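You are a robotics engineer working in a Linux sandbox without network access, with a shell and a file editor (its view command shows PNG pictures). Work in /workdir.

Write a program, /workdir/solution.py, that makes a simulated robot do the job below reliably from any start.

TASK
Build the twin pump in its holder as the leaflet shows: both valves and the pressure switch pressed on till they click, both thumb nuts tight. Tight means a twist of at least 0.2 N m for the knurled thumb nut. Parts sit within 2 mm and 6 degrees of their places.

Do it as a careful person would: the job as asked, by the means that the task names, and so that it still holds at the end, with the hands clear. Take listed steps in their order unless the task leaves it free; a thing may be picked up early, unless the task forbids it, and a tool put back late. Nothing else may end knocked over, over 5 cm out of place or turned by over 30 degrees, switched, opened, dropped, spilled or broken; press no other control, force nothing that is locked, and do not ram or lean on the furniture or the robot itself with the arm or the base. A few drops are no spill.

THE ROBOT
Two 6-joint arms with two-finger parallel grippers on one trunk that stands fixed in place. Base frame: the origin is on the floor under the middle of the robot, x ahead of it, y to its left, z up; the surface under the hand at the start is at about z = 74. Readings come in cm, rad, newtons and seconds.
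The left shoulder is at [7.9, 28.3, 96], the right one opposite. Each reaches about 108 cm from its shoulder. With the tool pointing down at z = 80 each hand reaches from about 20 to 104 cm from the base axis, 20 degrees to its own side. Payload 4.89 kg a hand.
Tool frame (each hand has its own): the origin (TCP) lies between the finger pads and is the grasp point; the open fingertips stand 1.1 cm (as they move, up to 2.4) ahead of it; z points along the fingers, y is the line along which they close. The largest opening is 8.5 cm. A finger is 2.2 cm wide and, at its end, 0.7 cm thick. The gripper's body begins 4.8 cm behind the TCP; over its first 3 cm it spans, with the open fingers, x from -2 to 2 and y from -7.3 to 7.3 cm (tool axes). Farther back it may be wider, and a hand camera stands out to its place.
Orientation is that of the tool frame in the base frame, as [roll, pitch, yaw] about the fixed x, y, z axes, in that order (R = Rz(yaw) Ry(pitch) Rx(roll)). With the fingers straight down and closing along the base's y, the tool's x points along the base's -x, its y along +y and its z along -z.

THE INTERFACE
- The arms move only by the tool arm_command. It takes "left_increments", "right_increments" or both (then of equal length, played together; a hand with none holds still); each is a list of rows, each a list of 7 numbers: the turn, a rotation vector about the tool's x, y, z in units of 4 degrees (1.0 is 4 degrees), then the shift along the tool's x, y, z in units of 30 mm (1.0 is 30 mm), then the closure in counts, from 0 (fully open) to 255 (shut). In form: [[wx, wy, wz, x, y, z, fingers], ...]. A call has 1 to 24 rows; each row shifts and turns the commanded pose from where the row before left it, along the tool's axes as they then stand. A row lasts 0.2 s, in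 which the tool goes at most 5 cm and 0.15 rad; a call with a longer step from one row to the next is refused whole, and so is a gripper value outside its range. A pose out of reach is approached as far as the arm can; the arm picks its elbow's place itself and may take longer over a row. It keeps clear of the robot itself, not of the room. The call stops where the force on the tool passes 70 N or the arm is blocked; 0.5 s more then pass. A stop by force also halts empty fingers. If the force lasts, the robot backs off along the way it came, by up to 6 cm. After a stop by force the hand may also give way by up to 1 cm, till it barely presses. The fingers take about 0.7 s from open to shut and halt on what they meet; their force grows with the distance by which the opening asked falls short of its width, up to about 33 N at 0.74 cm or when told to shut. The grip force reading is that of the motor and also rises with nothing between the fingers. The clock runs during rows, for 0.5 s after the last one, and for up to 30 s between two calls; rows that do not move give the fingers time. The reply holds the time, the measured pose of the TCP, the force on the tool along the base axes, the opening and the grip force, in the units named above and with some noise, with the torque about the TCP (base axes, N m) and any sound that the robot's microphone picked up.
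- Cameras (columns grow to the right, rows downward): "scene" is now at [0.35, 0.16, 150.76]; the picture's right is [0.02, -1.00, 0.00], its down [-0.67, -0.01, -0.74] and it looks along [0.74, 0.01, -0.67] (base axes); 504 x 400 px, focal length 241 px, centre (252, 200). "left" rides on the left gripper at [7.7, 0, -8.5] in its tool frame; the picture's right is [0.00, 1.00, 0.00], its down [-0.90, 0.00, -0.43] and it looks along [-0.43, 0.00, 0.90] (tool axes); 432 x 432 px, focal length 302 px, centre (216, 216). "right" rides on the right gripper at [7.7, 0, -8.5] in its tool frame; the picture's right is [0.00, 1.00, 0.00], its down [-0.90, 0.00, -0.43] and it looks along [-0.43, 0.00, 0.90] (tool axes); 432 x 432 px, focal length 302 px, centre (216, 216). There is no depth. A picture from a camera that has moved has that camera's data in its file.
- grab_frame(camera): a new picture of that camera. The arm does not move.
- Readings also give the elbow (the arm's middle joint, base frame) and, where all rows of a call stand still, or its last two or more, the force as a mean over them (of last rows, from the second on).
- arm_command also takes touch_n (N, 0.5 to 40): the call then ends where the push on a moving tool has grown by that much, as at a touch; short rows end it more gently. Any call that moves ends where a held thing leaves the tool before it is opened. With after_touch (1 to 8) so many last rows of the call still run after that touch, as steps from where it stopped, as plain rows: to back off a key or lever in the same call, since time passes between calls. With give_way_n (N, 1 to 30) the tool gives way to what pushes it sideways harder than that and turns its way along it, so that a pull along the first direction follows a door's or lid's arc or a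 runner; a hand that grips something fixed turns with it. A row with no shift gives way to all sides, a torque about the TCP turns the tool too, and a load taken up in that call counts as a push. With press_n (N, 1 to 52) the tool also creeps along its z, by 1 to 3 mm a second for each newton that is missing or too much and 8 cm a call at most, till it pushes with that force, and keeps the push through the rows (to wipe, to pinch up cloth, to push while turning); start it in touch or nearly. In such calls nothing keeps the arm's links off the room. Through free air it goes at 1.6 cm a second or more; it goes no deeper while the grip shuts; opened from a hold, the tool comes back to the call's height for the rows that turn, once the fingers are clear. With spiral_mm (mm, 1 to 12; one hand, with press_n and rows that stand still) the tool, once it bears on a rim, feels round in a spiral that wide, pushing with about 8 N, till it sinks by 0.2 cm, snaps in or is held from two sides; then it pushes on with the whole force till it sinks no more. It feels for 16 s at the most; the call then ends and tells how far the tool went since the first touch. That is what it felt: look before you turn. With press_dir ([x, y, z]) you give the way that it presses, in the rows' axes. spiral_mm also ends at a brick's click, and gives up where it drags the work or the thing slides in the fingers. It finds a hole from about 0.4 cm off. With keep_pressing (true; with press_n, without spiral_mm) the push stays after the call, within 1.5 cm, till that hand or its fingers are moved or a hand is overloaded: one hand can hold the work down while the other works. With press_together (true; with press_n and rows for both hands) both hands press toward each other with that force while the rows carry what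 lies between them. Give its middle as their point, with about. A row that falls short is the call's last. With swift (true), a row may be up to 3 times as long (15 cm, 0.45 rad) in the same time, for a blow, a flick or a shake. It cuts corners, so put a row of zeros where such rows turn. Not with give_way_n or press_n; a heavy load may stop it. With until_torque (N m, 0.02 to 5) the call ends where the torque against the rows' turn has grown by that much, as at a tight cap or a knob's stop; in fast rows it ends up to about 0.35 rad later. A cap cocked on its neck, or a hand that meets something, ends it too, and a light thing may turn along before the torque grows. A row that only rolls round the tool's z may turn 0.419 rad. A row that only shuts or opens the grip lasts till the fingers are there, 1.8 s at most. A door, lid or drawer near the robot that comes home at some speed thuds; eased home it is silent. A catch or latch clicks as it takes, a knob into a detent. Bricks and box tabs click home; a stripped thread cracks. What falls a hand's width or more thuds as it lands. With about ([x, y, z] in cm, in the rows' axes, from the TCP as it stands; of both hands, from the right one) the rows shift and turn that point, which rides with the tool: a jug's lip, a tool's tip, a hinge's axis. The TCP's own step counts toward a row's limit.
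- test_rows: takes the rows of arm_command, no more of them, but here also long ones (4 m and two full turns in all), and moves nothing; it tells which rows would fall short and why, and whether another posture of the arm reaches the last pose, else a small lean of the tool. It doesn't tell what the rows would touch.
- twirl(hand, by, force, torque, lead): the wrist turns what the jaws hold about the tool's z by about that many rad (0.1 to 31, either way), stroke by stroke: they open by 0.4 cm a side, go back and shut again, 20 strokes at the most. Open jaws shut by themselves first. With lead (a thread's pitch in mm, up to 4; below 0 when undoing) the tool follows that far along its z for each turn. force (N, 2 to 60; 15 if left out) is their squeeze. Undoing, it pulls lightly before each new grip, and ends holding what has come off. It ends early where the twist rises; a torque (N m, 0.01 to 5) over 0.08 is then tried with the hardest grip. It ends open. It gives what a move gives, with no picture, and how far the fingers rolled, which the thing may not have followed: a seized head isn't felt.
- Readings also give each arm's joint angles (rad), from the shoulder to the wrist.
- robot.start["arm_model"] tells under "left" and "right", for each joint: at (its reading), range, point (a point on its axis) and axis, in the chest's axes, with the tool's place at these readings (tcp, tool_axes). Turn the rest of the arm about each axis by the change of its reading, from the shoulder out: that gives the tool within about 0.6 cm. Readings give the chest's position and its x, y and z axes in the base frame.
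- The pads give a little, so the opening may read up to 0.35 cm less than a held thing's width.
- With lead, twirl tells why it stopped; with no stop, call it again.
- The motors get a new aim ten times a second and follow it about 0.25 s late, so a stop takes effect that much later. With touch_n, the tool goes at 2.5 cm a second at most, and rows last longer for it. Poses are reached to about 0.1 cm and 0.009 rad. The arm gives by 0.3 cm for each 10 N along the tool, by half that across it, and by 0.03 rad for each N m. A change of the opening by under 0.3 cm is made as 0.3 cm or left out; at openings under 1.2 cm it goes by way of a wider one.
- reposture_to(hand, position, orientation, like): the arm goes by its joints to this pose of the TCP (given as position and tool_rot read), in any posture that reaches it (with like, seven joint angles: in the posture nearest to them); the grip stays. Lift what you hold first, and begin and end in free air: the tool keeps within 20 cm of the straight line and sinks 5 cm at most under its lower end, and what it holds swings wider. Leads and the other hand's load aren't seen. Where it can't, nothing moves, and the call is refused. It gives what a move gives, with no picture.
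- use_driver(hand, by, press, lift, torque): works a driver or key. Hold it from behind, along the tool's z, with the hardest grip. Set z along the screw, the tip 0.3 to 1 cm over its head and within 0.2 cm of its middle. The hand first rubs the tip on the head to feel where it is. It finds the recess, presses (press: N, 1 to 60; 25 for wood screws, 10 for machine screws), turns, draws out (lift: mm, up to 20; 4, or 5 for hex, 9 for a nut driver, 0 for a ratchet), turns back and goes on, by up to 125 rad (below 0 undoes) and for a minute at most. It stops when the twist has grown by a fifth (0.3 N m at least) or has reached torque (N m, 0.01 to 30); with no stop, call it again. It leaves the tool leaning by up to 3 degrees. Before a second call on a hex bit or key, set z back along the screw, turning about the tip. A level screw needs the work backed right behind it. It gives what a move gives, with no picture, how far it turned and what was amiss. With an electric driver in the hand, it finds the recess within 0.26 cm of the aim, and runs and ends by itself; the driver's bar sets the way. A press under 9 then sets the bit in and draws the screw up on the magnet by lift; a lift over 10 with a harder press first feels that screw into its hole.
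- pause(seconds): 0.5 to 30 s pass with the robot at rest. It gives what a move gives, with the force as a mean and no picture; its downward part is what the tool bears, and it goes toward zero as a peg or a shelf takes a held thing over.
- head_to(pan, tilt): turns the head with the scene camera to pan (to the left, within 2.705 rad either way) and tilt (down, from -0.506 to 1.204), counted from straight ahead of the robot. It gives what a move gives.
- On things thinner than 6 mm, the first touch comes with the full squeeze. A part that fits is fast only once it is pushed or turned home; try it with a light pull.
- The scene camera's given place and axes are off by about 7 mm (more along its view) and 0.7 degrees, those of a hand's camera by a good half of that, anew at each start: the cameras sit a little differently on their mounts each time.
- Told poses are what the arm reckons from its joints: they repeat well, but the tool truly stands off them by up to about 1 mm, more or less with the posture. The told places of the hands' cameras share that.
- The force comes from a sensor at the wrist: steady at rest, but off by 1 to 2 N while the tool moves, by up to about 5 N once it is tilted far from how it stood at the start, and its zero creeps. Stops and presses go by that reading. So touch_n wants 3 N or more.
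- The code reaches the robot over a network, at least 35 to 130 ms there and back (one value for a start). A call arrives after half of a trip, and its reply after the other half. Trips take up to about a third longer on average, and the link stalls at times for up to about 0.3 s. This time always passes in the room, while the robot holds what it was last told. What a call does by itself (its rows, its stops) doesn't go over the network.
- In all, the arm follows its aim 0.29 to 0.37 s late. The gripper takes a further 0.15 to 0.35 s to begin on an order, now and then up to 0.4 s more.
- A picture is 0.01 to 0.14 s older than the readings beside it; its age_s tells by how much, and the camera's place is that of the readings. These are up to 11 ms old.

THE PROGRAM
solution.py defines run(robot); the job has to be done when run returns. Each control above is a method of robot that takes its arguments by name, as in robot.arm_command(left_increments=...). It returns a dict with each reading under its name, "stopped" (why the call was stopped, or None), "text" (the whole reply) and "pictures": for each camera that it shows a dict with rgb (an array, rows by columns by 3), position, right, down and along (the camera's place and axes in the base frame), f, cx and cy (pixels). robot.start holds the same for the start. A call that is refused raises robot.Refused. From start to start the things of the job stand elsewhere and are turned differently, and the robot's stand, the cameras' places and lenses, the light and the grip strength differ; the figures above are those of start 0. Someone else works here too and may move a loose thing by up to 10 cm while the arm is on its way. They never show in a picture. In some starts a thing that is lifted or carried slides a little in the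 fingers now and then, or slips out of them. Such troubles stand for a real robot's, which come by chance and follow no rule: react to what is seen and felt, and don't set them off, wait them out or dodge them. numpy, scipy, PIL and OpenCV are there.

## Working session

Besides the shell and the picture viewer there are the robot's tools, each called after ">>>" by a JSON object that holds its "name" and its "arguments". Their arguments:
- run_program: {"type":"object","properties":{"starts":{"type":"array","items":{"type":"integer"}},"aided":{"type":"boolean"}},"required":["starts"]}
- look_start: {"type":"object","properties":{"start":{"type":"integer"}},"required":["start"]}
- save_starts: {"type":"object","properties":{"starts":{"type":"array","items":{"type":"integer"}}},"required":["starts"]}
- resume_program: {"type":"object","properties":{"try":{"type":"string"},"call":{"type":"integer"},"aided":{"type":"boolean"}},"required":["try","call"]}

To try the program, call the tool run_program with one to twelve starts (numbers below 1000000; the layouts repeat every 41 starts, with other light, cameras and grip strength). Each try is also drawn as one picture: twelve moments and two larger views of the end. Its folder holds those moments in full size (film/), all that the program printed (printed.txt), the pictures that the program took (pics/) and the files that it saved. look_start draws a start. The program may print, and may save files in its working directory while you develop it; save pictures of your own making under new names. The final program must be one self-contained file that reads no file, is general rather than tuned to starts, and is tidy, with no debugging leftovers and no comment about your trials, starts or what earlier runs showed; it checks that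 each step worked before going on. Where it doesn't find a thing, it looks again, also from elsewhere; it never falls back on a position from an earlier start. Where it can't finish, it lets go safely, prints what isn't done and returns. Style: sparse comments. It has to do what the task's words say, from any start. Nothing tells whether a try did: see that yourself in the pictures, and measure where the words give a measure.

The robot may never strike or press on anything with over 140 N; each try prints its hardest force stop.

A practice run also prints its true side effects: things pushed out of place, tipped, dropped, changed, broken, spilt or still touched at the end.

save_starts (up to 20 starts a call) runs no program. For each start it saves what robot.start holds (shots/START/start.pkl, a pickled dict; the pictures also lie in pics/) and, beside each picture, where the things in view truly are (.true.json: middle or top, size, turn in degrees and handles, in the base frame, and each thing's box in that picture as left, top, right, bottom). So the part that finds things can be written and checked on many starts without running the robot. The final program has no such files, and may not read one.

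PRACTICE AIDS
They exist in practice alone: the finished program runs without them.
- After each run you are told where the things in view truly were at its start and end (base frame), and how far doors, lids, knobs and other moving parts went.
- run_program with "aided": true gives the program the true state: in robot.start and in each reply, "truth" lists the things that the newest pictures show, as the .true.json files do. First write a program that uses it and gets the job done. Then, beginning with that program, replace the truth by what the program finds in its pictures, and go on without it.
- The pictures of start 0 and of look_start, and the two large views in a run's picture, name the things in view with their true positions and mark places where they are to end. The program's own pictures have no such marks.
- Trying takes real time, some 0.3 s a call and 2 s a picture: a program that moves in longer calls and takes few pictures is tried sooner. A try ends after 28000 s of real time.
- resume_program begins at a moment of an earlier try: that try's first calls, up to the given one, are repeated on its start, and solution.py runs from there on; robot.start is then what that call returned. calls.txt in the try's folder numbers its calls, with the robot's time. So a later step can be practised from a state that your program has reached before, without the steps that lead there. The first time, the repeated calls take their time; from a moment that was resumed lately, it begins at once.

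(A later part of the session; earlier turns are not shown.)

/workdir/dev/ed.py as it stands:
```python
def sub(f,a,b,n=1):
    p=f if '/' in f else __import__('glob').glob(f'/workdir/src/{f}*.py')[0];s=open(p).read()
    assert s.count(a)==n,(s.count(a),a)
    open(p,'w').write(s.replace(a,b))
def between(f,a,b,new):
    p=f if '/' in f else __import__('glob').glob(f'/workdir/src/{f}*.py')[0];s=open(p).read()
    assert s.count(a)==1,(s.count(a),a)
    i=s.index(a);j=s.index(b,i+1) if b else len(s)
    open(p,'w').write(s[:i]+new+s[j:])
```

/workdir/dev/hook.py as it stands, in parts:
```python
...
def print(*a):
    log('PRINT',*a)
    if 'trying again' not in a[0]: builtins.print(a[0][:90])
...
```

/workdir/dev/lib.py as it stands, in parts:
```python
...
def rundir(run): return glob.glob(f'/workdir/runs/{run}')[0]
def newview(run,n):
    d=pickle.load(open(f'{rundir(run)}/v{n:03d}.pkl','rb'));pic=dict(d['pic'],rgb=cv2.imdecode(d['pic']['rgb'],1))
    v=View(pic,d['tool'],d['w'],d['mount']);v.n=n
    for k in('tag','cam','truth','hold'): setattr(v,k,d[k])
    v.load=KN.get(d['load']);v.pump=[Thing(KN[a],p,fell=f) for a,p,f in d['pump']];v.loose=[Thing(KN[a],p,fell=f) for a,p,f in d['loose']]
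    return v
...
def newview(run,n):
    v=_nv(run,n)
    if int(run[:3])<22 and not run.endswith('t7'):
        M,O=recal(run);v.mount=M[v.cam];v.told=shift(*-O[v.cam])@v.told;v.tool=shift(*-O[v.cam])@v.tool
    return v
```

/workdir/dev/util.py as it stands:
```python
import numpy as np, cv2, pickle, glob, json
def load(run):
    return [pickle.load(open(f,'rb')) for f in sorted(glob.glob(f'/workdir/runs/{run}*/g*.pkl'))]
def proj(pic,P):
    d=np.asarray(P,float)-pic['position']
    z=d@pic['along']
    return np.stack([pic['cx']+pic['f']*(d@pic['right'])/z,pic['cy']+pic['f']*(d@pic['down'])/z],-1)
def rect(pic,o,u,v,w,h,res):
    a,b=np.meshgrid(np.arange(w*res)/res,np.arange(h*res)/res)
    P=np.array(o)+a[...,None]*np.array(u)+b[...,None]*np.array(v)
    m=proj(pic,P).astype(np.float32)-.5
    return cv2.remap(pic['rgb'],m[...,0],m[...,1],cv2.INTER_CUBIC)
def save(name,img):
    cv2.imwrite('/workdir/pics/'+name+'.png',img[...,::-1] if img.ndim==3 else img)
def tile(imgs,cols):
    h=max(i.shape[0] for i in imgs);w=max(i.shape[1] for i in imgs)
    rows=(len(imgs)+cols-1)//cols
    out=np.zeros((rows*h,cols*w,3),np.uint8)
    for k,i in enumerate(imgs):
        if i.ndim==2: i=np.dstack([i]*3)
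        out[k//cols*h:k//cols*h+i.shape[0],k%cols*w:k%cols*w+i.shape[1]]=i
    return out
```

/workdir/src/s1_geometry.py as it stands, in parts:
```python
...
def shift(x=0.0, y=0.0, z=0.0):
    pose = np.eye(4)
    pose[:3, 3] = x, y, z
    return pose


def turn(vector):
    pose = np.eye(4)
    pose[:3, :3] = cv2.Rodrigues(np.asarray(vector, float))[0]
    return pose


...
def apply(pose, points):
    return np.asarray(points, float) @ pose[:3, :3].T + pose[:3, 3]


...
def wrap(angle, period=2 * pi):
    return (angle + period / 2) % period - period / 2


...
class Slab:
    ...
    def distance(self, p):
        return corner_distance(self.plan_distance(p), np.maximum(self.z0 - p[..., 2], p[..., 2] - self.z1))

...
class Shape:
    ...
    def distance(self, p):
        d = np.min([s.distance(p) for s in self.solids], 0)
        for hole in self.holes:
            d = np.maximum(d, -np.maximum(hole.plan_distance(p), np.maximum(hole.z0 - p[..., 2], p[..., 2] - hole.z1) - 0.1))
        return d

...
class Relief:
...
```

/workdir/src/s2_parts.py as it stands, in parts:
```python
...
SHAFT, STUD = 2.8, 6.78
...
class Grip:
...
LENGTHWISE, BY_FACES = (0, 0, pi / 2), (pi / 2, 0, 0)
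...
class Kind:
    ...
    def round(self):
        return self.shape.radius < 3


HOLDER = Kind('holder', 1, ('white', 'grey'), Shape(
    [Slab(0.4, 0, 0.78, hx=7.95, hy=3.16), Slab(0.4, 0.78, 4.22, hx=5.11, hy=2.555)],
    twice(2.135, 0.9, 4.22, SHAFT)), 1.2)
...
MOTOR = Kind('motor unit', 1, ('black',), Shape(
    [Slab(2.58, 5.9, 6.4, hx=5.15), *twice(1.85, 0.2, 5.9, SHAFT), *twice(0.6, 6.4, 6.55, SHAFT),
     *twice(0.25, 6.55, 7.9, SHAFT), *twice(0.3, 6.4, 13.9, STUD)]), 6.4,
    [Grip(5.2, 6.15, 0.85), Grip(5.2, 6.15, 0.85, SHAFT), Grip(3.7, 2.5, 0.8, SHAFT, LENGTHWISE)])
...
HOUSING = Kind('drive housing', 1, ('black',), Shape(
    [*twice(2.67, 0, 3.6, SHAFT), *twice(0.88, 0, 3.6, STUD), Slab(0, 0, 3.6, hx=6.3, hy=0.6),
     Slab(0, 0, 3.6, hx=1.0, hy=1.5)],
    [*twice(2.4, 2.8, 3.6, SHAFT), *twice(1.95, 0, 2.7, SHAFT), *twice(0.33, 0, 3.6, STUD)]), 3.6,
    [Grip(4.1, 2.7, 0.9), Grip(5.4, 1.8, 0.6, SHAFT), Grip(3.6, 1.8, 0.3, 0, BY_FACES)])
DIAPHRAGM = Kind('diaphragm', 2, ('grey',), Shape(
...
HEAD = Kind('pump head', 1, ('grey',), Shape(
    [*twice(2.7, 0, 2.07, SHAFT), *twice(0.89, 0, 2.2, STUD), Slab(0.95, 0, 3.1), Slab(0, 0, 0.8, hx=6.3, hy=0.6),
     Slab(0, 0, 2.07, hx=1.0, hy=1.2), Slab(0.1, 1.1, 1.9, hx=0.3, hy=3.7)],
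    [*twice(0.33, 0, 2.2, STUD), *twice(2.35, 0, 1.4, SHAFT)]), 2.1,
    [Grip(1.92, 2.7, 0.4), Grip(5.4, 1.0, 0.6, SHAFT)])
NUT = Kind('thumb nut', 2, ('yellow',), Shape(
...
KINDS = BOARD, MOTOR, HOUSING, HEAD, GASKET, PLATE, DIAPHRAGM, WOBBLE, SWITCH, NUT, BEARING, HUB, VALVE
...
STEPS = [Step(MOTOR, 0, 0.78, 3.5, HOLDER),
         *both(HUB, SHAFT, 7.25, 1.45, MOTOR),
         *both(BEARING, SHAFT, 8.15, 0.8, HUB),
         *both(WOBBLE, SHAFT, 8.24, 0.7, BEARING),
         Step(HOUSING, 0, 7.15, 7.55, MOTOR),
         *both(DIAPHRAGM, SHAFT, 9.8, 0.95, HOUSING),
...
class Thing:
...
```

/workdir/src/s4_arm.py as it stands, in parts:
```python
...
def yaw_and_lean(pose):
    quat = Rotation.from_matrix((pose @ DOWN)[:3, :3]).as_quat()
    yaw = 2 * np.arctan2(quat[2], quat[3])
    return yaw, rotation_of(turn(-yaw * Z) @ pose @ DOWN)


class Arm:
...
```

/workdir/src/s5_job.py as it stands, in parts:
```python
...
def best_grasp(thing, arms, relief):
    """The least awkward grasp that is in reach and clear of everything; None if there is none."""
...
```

```bash
cd /workdir/dev && cat sv.py; for s in 33 39 9; do echo "#### $s"; grep -n -A14 "DROP " ../runs/033_start$s/log.txt | tail -16 | cut -c1-220; done; python3 sv.py 033_start33 150 151 152 z=1 e=1; cp ../pics/t.png ../pics/a1.png;  python3 sv.py 033_start39 162 163 164 z=1 e=1; cp ../pics/t.png ../pics/a2.png; python3 sv.py 033_start9 273 274 275 z=1 e=1; cp ../pics/t.png ../pics/a3.png; python3 -c "
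import cv2,numpy as np
cv2.imwrite('/workdir/pics/t.png',np.vstack([cv2.imread(f'/workdir/pics/a{i}.png') for i in (1,2,3)]))"
```

```text
# usage: sv.py RUN n n n ... [z=2] : shows views with the believed things' edges
from lib import *
run=sys.argv[1];o=dict(a.split('=') for a in sys.argv[2:] if '=' in a);z=int(o.get('z',1));ims=[]
for n in [int(a) for a in sys.argv[2:] if '=' not in a]:
    v=newview(run,n);items=[]
    if 'e' in o:
        items=[edges_of(t,v) for t in v.pump+v.loose if (t.middle-v.eye)@v.pose[:3,2]>6]
        if v.load: items.append(edges_of(Thing(v.load,v.tool@v.hold),v))
    at=np.array(eval(o['at']),float) if 'at' in o else None
    ims.append(label(draw(v,items,z=z,crop=int(o['crop']) if 'crop' in o else None,at=at),f'{n} {v.tag} {v.cam}'))
save('t',tile(ims,int(o.get('c',4))))
#### 33
--
116:868#402  DROP [63.12 -5.07 94.56] y90.1 l[0. 0.]
117-868#402 PRINT drive housing: DROPPED; trying again
118-884#409  seen [150, 151, 152] drive housing fell [62.89 -5.19 75.42] y-92.6 t0.0 s0.66 TRUE [62.9, -5.2] 75.4 y-93 t0
119-884#409  NOT SEATED [-0.2   6.75 -5.73] y177.3 t0.0
120-884#409  grasp drive housing None
121-905#413  seen [153, 154] valve plate  [61.36 -6.36 74.  ] y-8.2 t0.0 s0.69 TRUE [61.3, -6.4] 74.0 y80 t0
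122-905#413  grasp valve plate None
123-905#413 PRINT drive housing: there was no room to take it; trying again
124-912#417  seen [155, 156] drive housing  [62.89 -5.23 75.44] y-92.5 t0.0 s0.68 TRUE [62.9, -5.2] 75.4 y-93 t0
125-912#417  NOT SEATED [-0.24  6.75 -5.71] y177.5 t0.0
126-912#417  grasp drive housing None
127-925#421  seen [157, 158] valve plate  [61.42 -6.45 74.16] y-10.2 t5.9 s0.81 TRUE [61.3, -6.4] 74.0 y80 t0
128-925#421  grasp valve plate None
129-925#421 PRINT drive housing: there was no room to take it; trying again
130-933#425  seen [159, 160] drive housing  [62.91 -5.24 75.42] y-92.5 t0.0 s0.70 TRUE [62.9, -5.2] 75.4 y-93 t0
#### 39
--
131:990#472  DROP [ 74.34 -14.95  94.24] y90.0 l[-0.6  0.3]
132-990#472 PRINT drive housing: DROPPED; trying again
133-1003#478  seen [162, 163, 164] drive housing fell [ 80.96 -14.96  74.  ] y89.6 t0.0 s0.66 TRUE [80.9, -15.0] 74.0 y-91 t0
134-1003#478  grasp drive housing None
135-1003#478 PRINT drive housing: there was no room to take it; trying again
136-1020#482  seen [165, 166] drive housing  [ 80.95 -15.02  74.  ] y89.7 t0.0 s0.67 TRUE [80.9, -15.0] 74.0 y-91 t0
137-1020#482  grasp drive housing None
138-1020#482 PRINT drive housing: there was no room to take it; trying again
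139-1030#486  seen [167, 168] drive housing  [ 80.93 -15.01  74.  ] y89.7 t0.0 s0.69 TRUE [80.9, -15.0] 74.0 y-91 t0
140-1030#486  grasp drive housing None
141-1030#486 PRINT drive housing: there was no room to take it; trying again
142-1040#490  seen [169, 170] drive housing  [ 80.94 -15.02  74.  ] y89.7 t0.0 s0.69 TRUE [80.9, -15.0] 74.0 y-91 t0
143-1040#490  grasp drive housing None
144-1040#490 PRINT drive housing: there was no room to take it; trying again
145-1050#494  seen [171, 172] drive housing  [ 80.9  -15.02  74.  ] y89.7 t0.0 s0.67 TRUE [80.9, -15.0] 74.0 y-91 t0
#### 9
--
243:1706#773  DROP [ 69.48 -15.14  94.96] y90.1 l[-0.4 -0.1]
244-1706#773 PRINT pump head: DROPPED; trying again
245-1719#779  seen [273, 274, 275] pump head fell [ 73.99 -13.35  76.39] y87.0 t49.2 s0.64 TRUE [75.1, -13.3] 73.0 y-93 t50
246-1719#779  NOT SEATED [ 1.73 -4.43 -8.74] y-3.0 t49.2
247-1719#779  grasp pump head None
248-1719#779 PRINT pump head: there was no room to take it; trying again
249-1741#784  seen [276, 277] pump head  [ 73.93 -13.34  76.4 ] y87.0 t49.6 s0.69 TRUE [75.1, -13.3] 73.0 y-93 t50
250-1741#784  NOT SEATED [ 1.74 -4.37 -8.73] y-3.0 t49.6
251-1741#784  grasp pump head None
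252-1741#784 PRINT pump head: there was no room to take it; trying again
253-1760#789  seen [278, 279] pump head  [ 73.92 -13.32  76.41] y86.9 t49.8 s0.68 TRUE [75.1, -13.3] 73.0 y-93 t50
254-1760#789  NOT SEATED [ 1.75 -4.36 -8.72] y-3.1 t49.8
255-1760#789  grasp pump head None
256-1760#789 PRINT pump head: there was no room to take it; trying again
257-1779#794  seen [280, 281] pump head  [ 73.94 -13.33  76.4 ] y87.0 t49.6 s0.67 TRUE [75.1, -13.3] 73.0 y-93 t50
```

View /workdir/pics/t.png

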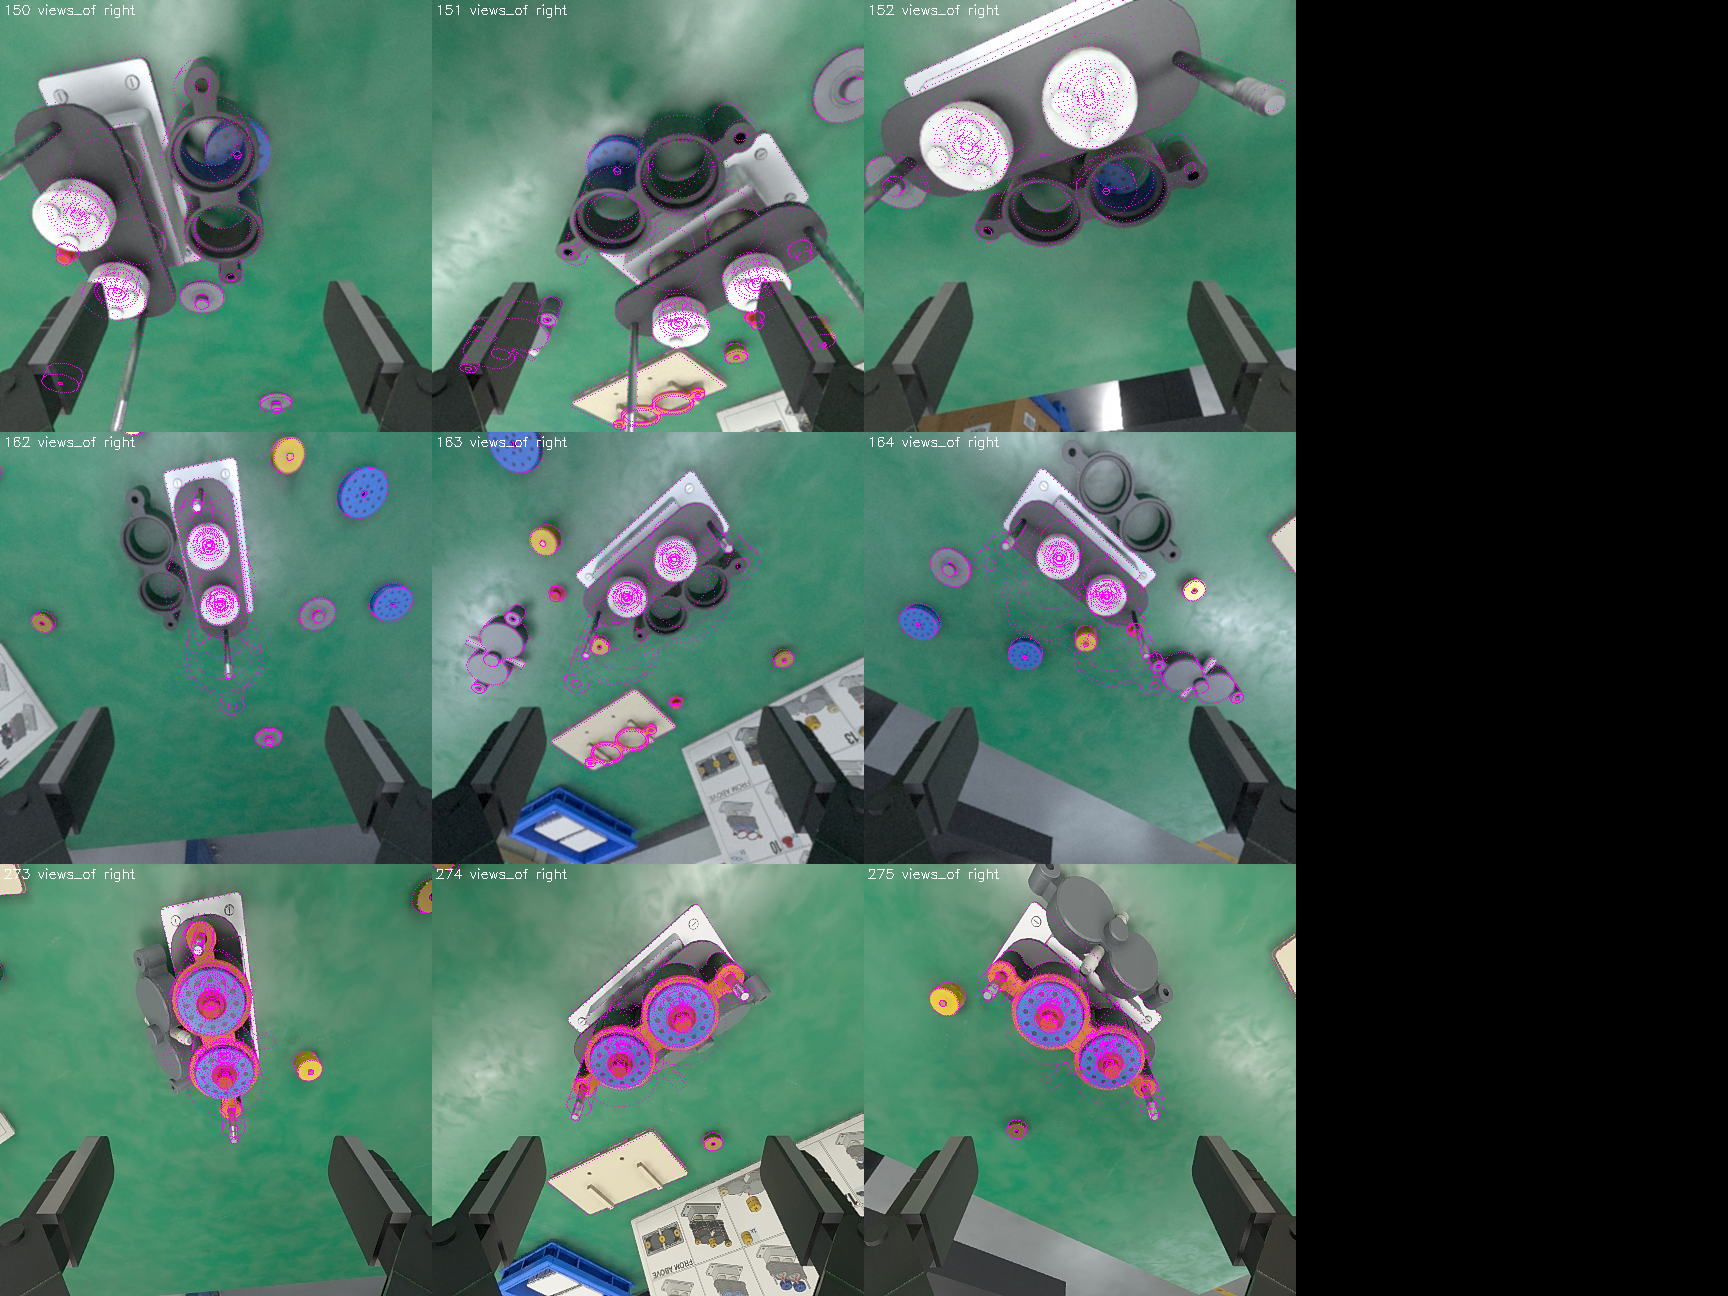

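```bash
cd /workdir/dev && cat > t30.py <<'EOF'
# extra grips on the no-room cases
from lib import *
import lib
HOUSING.grips=HOUSING.grips[:3]+[Grip(2.4,2.0,0.5,0,LENGTHWISE),Grip(1.78,2.4,0.6,STUD)]
HEAD.grips=HEAD.grips[:2]+[Grip(1.8,1.1,0.5,STUD)]
def ts(T):
    y,l=yaw_and_lean(T);return f"{T[:3,3]} y{np.degrees(wrap(y)):.1f} l{np.degrees(l[:2]).round(1)}"
class R: start=pickle.load(open('/workdir/shots/0/start.pkl','rb'))
arms=[Arm(R,'right'),Arm(R,'left')]
for run,n,k in (('033_start33',155,HOUSING),('033_start39',165,HOUSING),('033_start9',276,HEAD)):
    v=newview(run,n);G=np.load(rundir(run)+'/ground.npy');t=[x for x in v.loose if x.kind is k][0]
    t0=time.time();g=best_grasp(t,arms,Relief([x for x in v.pump+v.loose if x is not t],G))
    print(run,g and (g.arm.hand,round(g.cost,1),ts(g.pose),g.width,g.opening,(inv(t.pose)@g.pose)[:3,3]),time.time()-t0)
EOF
ls ../shots | head -3; python3 t30.py
```

```text
0
1
10
033_start33 ('right', np.float64(5.3), '[62.889 -5.191 79.007] y-2.6 l[0. 0.]', 2.4, 4.0, array([0.   , 0.   , 3.588])) 1.5167267322540283
033_start39 ('right', np.float64(5.5), '[ 80.956 -14.956  77.588] y-0.4 l[0. 0.]', 2.4, 4.0, array([0.   , 0.   , 3.588])) 1.1499757766723633
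033_start9 None 0.24619722366333008
```

```bash
cd /workdir/dev && cat > t31.py <<'EOF'
# how often is there no grasp for a part that lies against the pump
from lib import *
import lib
from multiprocessing import Pool
cv2.setNumThreads(1)
if 'x' in sys.argv:
  HOUSING.grips=HOUSING.grips[:3]+[Grip(2.4,1.8,0.3,0,LENGTHWISE),Grip(1.78,1.8,0.3,STUD)]
  HEAD.grips=HEAD.grips[:2]+[Grip(1.8,1.1,0.5,STUD),Grip(1.92,2.7,0.4,0,LENGTHWISE)]
class R: start=pickle.load(open('/workdir/shots/0/start.pkl','rb'))
arms=[Arm(R,'right'),Arm(R,'left')]
H=shift(69.5,-10,74)@turn(pi/2*Z)
def one(k):
    rng=np.random.default_rng(0)
    i=[s.kind for s in STEPS].index(k);pump=[Thing(HOLDER,H)]+[Thing(s.kind,H@shift(s.place,0,s.height)) for s in STEPS[:i+k.count-1]]
    rel=Relief(pump,np.full((2,2),74,np.float32));out=f'{k.name:16s}'
    for roll in (0,20,-20,45,-45,90,-90,135,-135,180):
        s=''
        for side in (1,-1):
          for along in (0,3):
            T=H@shift(along,side*12,0)@turn(-side*radians(roll)*X);P=apply(T,k.shape.skin);T=shift(z=74-P[:,2].min())@T
            for _ in range(120):
                T2=shift(*(-side*.1*H[:3,1]))@T;P=apply(T2,k.shape.skin)
                if min(t.kind.shape.distance(apply(inv(t.pose),P)).min() for t in pump)<0: break
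                T=T2
            s+='.' if best_grasp(Thing(k,T),arms,rel) else 'X'
        out+=f' {roll}:{s}'
    print(out,flush=True)
K=[k for k in KINDS if k.grips and k is not MOTOR and (len([a for a in sys.argv if a[:2]=='k='])==0 or any(a[2:] in k.name for a in sys.argv if a[:2]=='k='))]
Pool(2).map(one,K,1)
EOF
time python3 t31.py; python3 t31.py x k=housing k=head
```

```text
multiprocessing.pool.RemoteTraceback: 
"""
Traceback (most recent call last):
  File "/workdir/dev/t31.py", line 14, in one
    i=[s.kind for s in STEPS].index(k);pump=[Thing(HOLDER,H)]+[Thing(s.kind,H@shift(s.place,0,s.height)) for s in STEPS[:i+k.count-1]]
ValueError: Kind(name='pump head', count=1, tones=('grey',), shape=<lib.Shape object at 0x7fdd9807f380>, face=2.1, grips=[Grip(width=1.92, level=2.7, depth=0.4, x=0.0, swing=(0, 0, 0)), Grip(width=5.4, level=1.0, depth=0.6, x=2.8, swing=(0, 0, 0))]) is not in list
"""

The above exception was the direct cause of the following exception:

Traceback (most recent call last):
  File "/workdir/dev/t31.py", line 29, in <module>
    Pool(2).map(one,K,1)
    ~~~~~~~~~~~^^^^^^^^^
ValueError: Kind(name='pump head', count=1, tones=('grey',), shape=<lib.Shape object at 0x7fdd9807f380>, face=2.1, grips=[Grip(width=1.92, level=2.7, depth=0.4, x=0.0, swing=(0, 0, 0)), Grip(width=5.4, level=1.0, depth=0.6, x=2.8, swing=(0, 0, 0))]) is not in list

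real	0m0.498s
user	0m0.559s
sys	0m0.075s
multiprocessing.pool.RemoteTraceback: 
"""
Traceback (most recent call last):
  File "/workdir/dev/t31.py", line 14, in one
    i=[s.kind for s in STEPS].index(k);pump=[Thing(HOLDER,H)]+[Thing(s.kind,H@shift(s.place,0,s.height)) for s in STEPS[:i+k.count-1]]
ValueError: Kind(name='pump head', count=1, tones=('grey',), shape=<lib.Shape object at 0x7fc5ea45b380>, face=2.1, grips=[Grip(width=1.92, level=2.7, depth=0.4, x=0.0, swing=(0, 0, 0)), Grip(width=5.4, level=1.0, depth=0.6, x=2.8, swing=(0, 0, 0)), Grip(width=1.8, level=1.1, depth=0.5, x=6.78, swing=(0, 0, 0)), Grip(width=1.92, level=2.7, depth=0.4, x=0, swing=(0, 0, 1.5707963267948966))]) is not in list
"""

The above exception was the direct cause of the following exception:

Traceback (most recent call last):
  File "/workdir/dev/t31.py", line 29, in <module>
    Pool(2).map(one,K,1)
    ~~~~~~~~~~~^^^^^^^^^
ValueError: Kind(name='pump head', count=1, tones=('grey',), shape=<lib.Shape object at 0x7fc5ea45b380>, face=2.1, grips=[Grip(width=1.92, level=2.7, depth=0.4, x=0.0, swing=(0, 0, 0)), Grip(width=5.4, level=1.0, depth=0.6, x=2.8, swing=(0, 0, 0)), Grip(width=1.8, level=1.1, depth=0.5, x=6.78, swing=(0, 0, 0)), Grip(width=1.92, level=2.7, depth=0.4, x=0, swing=(0, 0, 1.5707963267948966))]) is not in list
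```

```bash
cd /workdir/dev && sed -i 's/^def one(k):/def one(k):\n    k=KN[k]/; s/Pool(2).map(one,K,1)/Pool(2).map(one,[k.name for k in K],1)/' t31.py && time python3 t31.py; python3 t31.py x k=housing k=head
```

```text
drive housing    0:XXXX 20:.... -20:XXXX 45:XXXX -45:XXXX 90:XXXX -90:XXXX 135:XXXX -135:XXXX 180:XXXX
pump head        0:X.X. 20:.... -20:XXXX 45:..XX -45:XXXX 90:XXXX -90:XXXX 135:XXXX -135:XXXX 180:X.X.
gasket           0:.... 20:.... -20:.... 45:.... -45:.... 90:.... -90:.... 135:.... -135:.... 180:....
valve plate      0:.... 20:.... -20:.... 45:.... -45:.... 90:.... -90:.... 135:.... -135:.... 180:....
diaphragm        0:.... 20:.... -20:.... 45:.... -45:.... 90:.... -90:.... 135:.... -135:.... 180:....
wobble plate     0:.... 20:.... -20:.... 45:.... -45:.... 90:.... -90:.... 135:.... -135:.... 180:....
pressure switch  0:.... 20:.... -20:.... 45:.... -45:.... 90:.... -90:.... 135:.... -135:.... 180:....
thumb nut        0:.... 20:.... -20:.... 45:.... -45:.... 90:.... -90:...X 135:.... -135:.... 180:...X
bearing          0:.... 20:.... -20:.... 45:.... -45:.... 90:.... -90:.... 135:.... -135:.... 180:....
drive hub        0:.... 20:.... -20:.... 45:.... -45:.... 90:.... -90:.... 135:.... -135:.... 180:....
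umbrella valve   0:.... 20:.... -20:.... 45:.... -45:.... 90:.... -90:.... 135:.... -135:.... 180:....
pump head        0:.... 20:.... -20:.... 45:.... -45:.... 90:.... -90:XXXX 135:..XX -135:XXXX 180:....
drive housing    0:.... 20:.... -20:.... 45:..XX -45:XXXX 90:XXXX -90:XXXX 135:XXXX -135:..XX 180:....
real	2m32.730s
user	4m28.630s
sys	0m0.256s
```

```bash
cd /workdir/dev && python3 - <<'EOF'
from ed import *
sub('s2',"""    [Grip(4.1, 2.7, 0.9), Grip(5.4, 1.8, 0.6, SHAFT), Grip(3.6, 1.8, 0.3, 0, BY_FACES)])""",
"""    [Grip(4.1, 2.7, 0.9), Grip(5.4, 1.8, 0.6, SHAFT), Grip(1.78, 1.8, 0.3, STUD), Grip(2.4, 1.8, 0.3, 0, LENGTHWISE),
     Grip(3.6, 1.8, 0.3, 0, BY_FACES), Grip(3.6, 1.8, 0.6, STUD, BY_FACES)])""")
sub('s2',"""    [Grip(1.92, 2.7, 0.4), Grip(5.4, 1.0, 0.6, SHAFT)])""",
"""    [Grip(1.92, 2.7, 0.4), Grip(5.4, 1.0, 0.6, SHAFT), Grip(1.8, 1.1, 0.5, STUD), Grip(1.92, 2.7, 0.4, 0, LENGTHWISE),
     Grip(1.45, 0.6, 0.4, 0, LENGTHWISE), Grip(2.2, 1.1, 0.6, STUD, BY_FACES)])""")
EOF
python3 t31.py k=housing k=head; sed -i '/^HOUSING.grips/d;/^HEAD.grips/d' t30.py; python3 t30.py; python3 sv.py 033_start2 318 319 320 z=1; cp ../pics/t.png ../pics/a1.png;  python3 sv.py 033_start24 267 268 269 z=1; cp ../pics/t.png ../pics/a2.png; python3 sv.py 033_start36 98 99 100 z=1; cp ../pics/t.png ../pics/a3.png; python3 -c "
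import cv2,numpy as np
cv2.imwrite('/workdir/pics/t.png',np.vstack([cv2.imread(f'/workdir/pics/a{i}.png')[:,:1296] for i in (1,2,3)]))"; for s in 2 24 36; do grep -n -A6 "DROP " ../runs/033_start$s/log.txt | tail -7 | cut -c1-220; done
```

```text
pump head        0:.... 20:.... -20:.... 45:.... -45:.... 90:.... -90:.... 135:.... -135:.... 180:....
drive housing    0:.... 20:.... -20:.... 45:..XX -45:XXXX 90:.... -90:.... 135:XXXX -135:..XX 180:....
033_start33 ('right', np.float64(5.3), '[62.889 -5.191 79.007] y-2.6 l[0. 0.]', 2.4, 4.0, array([0.   , 0.   , 3.588])) 1.5490808486938477
033_start39 ('right', np.float64(5.5), '[ 80.956 -14.956  77.588] y-0.4 l[0. 0.]', 2.4, 4.0, array([0.   , 0.   , 3.588])) 1.1728484630584717
033_start9 ('right', np.float64(8.6), '[ 77.148 -13.29   79.987] y-4.0 l[-3.7 31.1]', 1.92, 3.52, array([-0.   ,  0.662,  4.737])) 0.7676432132720947
252:1855#870  DROP [63.09 -4.84 95.32] y90.0 l[-0.3  0. ]
253-1855#870 PRINT pump head: DROPPED; trying again
254-1871#877  seen [318, 319, 320] pump head fell None TRUE [64.3, -9.1] 72.2 y-87 t140
255-1894#883  found 321 323 
256-1915#890  seen [324, 325, 326] pump head fell None TRUE [64.3, -9.1] 72.2 y-87 t140
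257-1939#897  seen [327, 328, 329] pump head fell None TRUE [64.3, -9.1] 72.2 y-87 t140
258-1957#903  seen [330, 331, 332] pump head fell None TRUE [64.3, -9.1] 72.2 y-87 t140
220:1658#758  DROP [81.65 -4.95 92.56] y0.1 l[ 0.  -0.2]
221-1658#758 PRINT gasket: DROPPED; trying again
222-1680#766  seen [267, 268, 269] gasket fell None TRUE [84.7, -9.7] 74.0 y-101 t17
223-1704#773  found 270 272 
224-1719#779  seen [273, 274, 275] gasket fell None TRUE [84.7, -9.7] 74.0 y-101 t17
225-1741#785  seen [276, 277, 278] gasket fell None TRUE [84.7, -9.7] 74.0 y-101 t17
226-1764#791  seen [279, 280, 281] gasket fell None TRUE [84.7, -9.7] 74.0 y-101 t17
67:539#252  DROP [69.55  7.63 85.98] y-89.7 l[ 0.2 -0.1]
68-539#252 PRINT bearing: DROPPED; trying again
69-556#259  seen [98, 99, 100] bearing fell [65.77  7.66 81.08] y89.0 t88.5 s0.48 TRUE [67.2, 7.7] 81.1 y-150 t0
70-556#259  NOT SEATED [-0.19  3.82 -1.07] y-0.9 t88.5
71-556#259  grasp bearing right c15.0 [65.86  7.54 82.97] y-179.3 l[ -3.5 -10.5] open4.2 CROOKED
72-582#268 PRINT bearing: the fingers missed it; trying again
73-589#272  seen [102, 103] bearing  [65.62  7.63 80.69] y87.4 t87.1 s0.59 TRUE [67.4, 7.6] 81.1 y-137 t0
```

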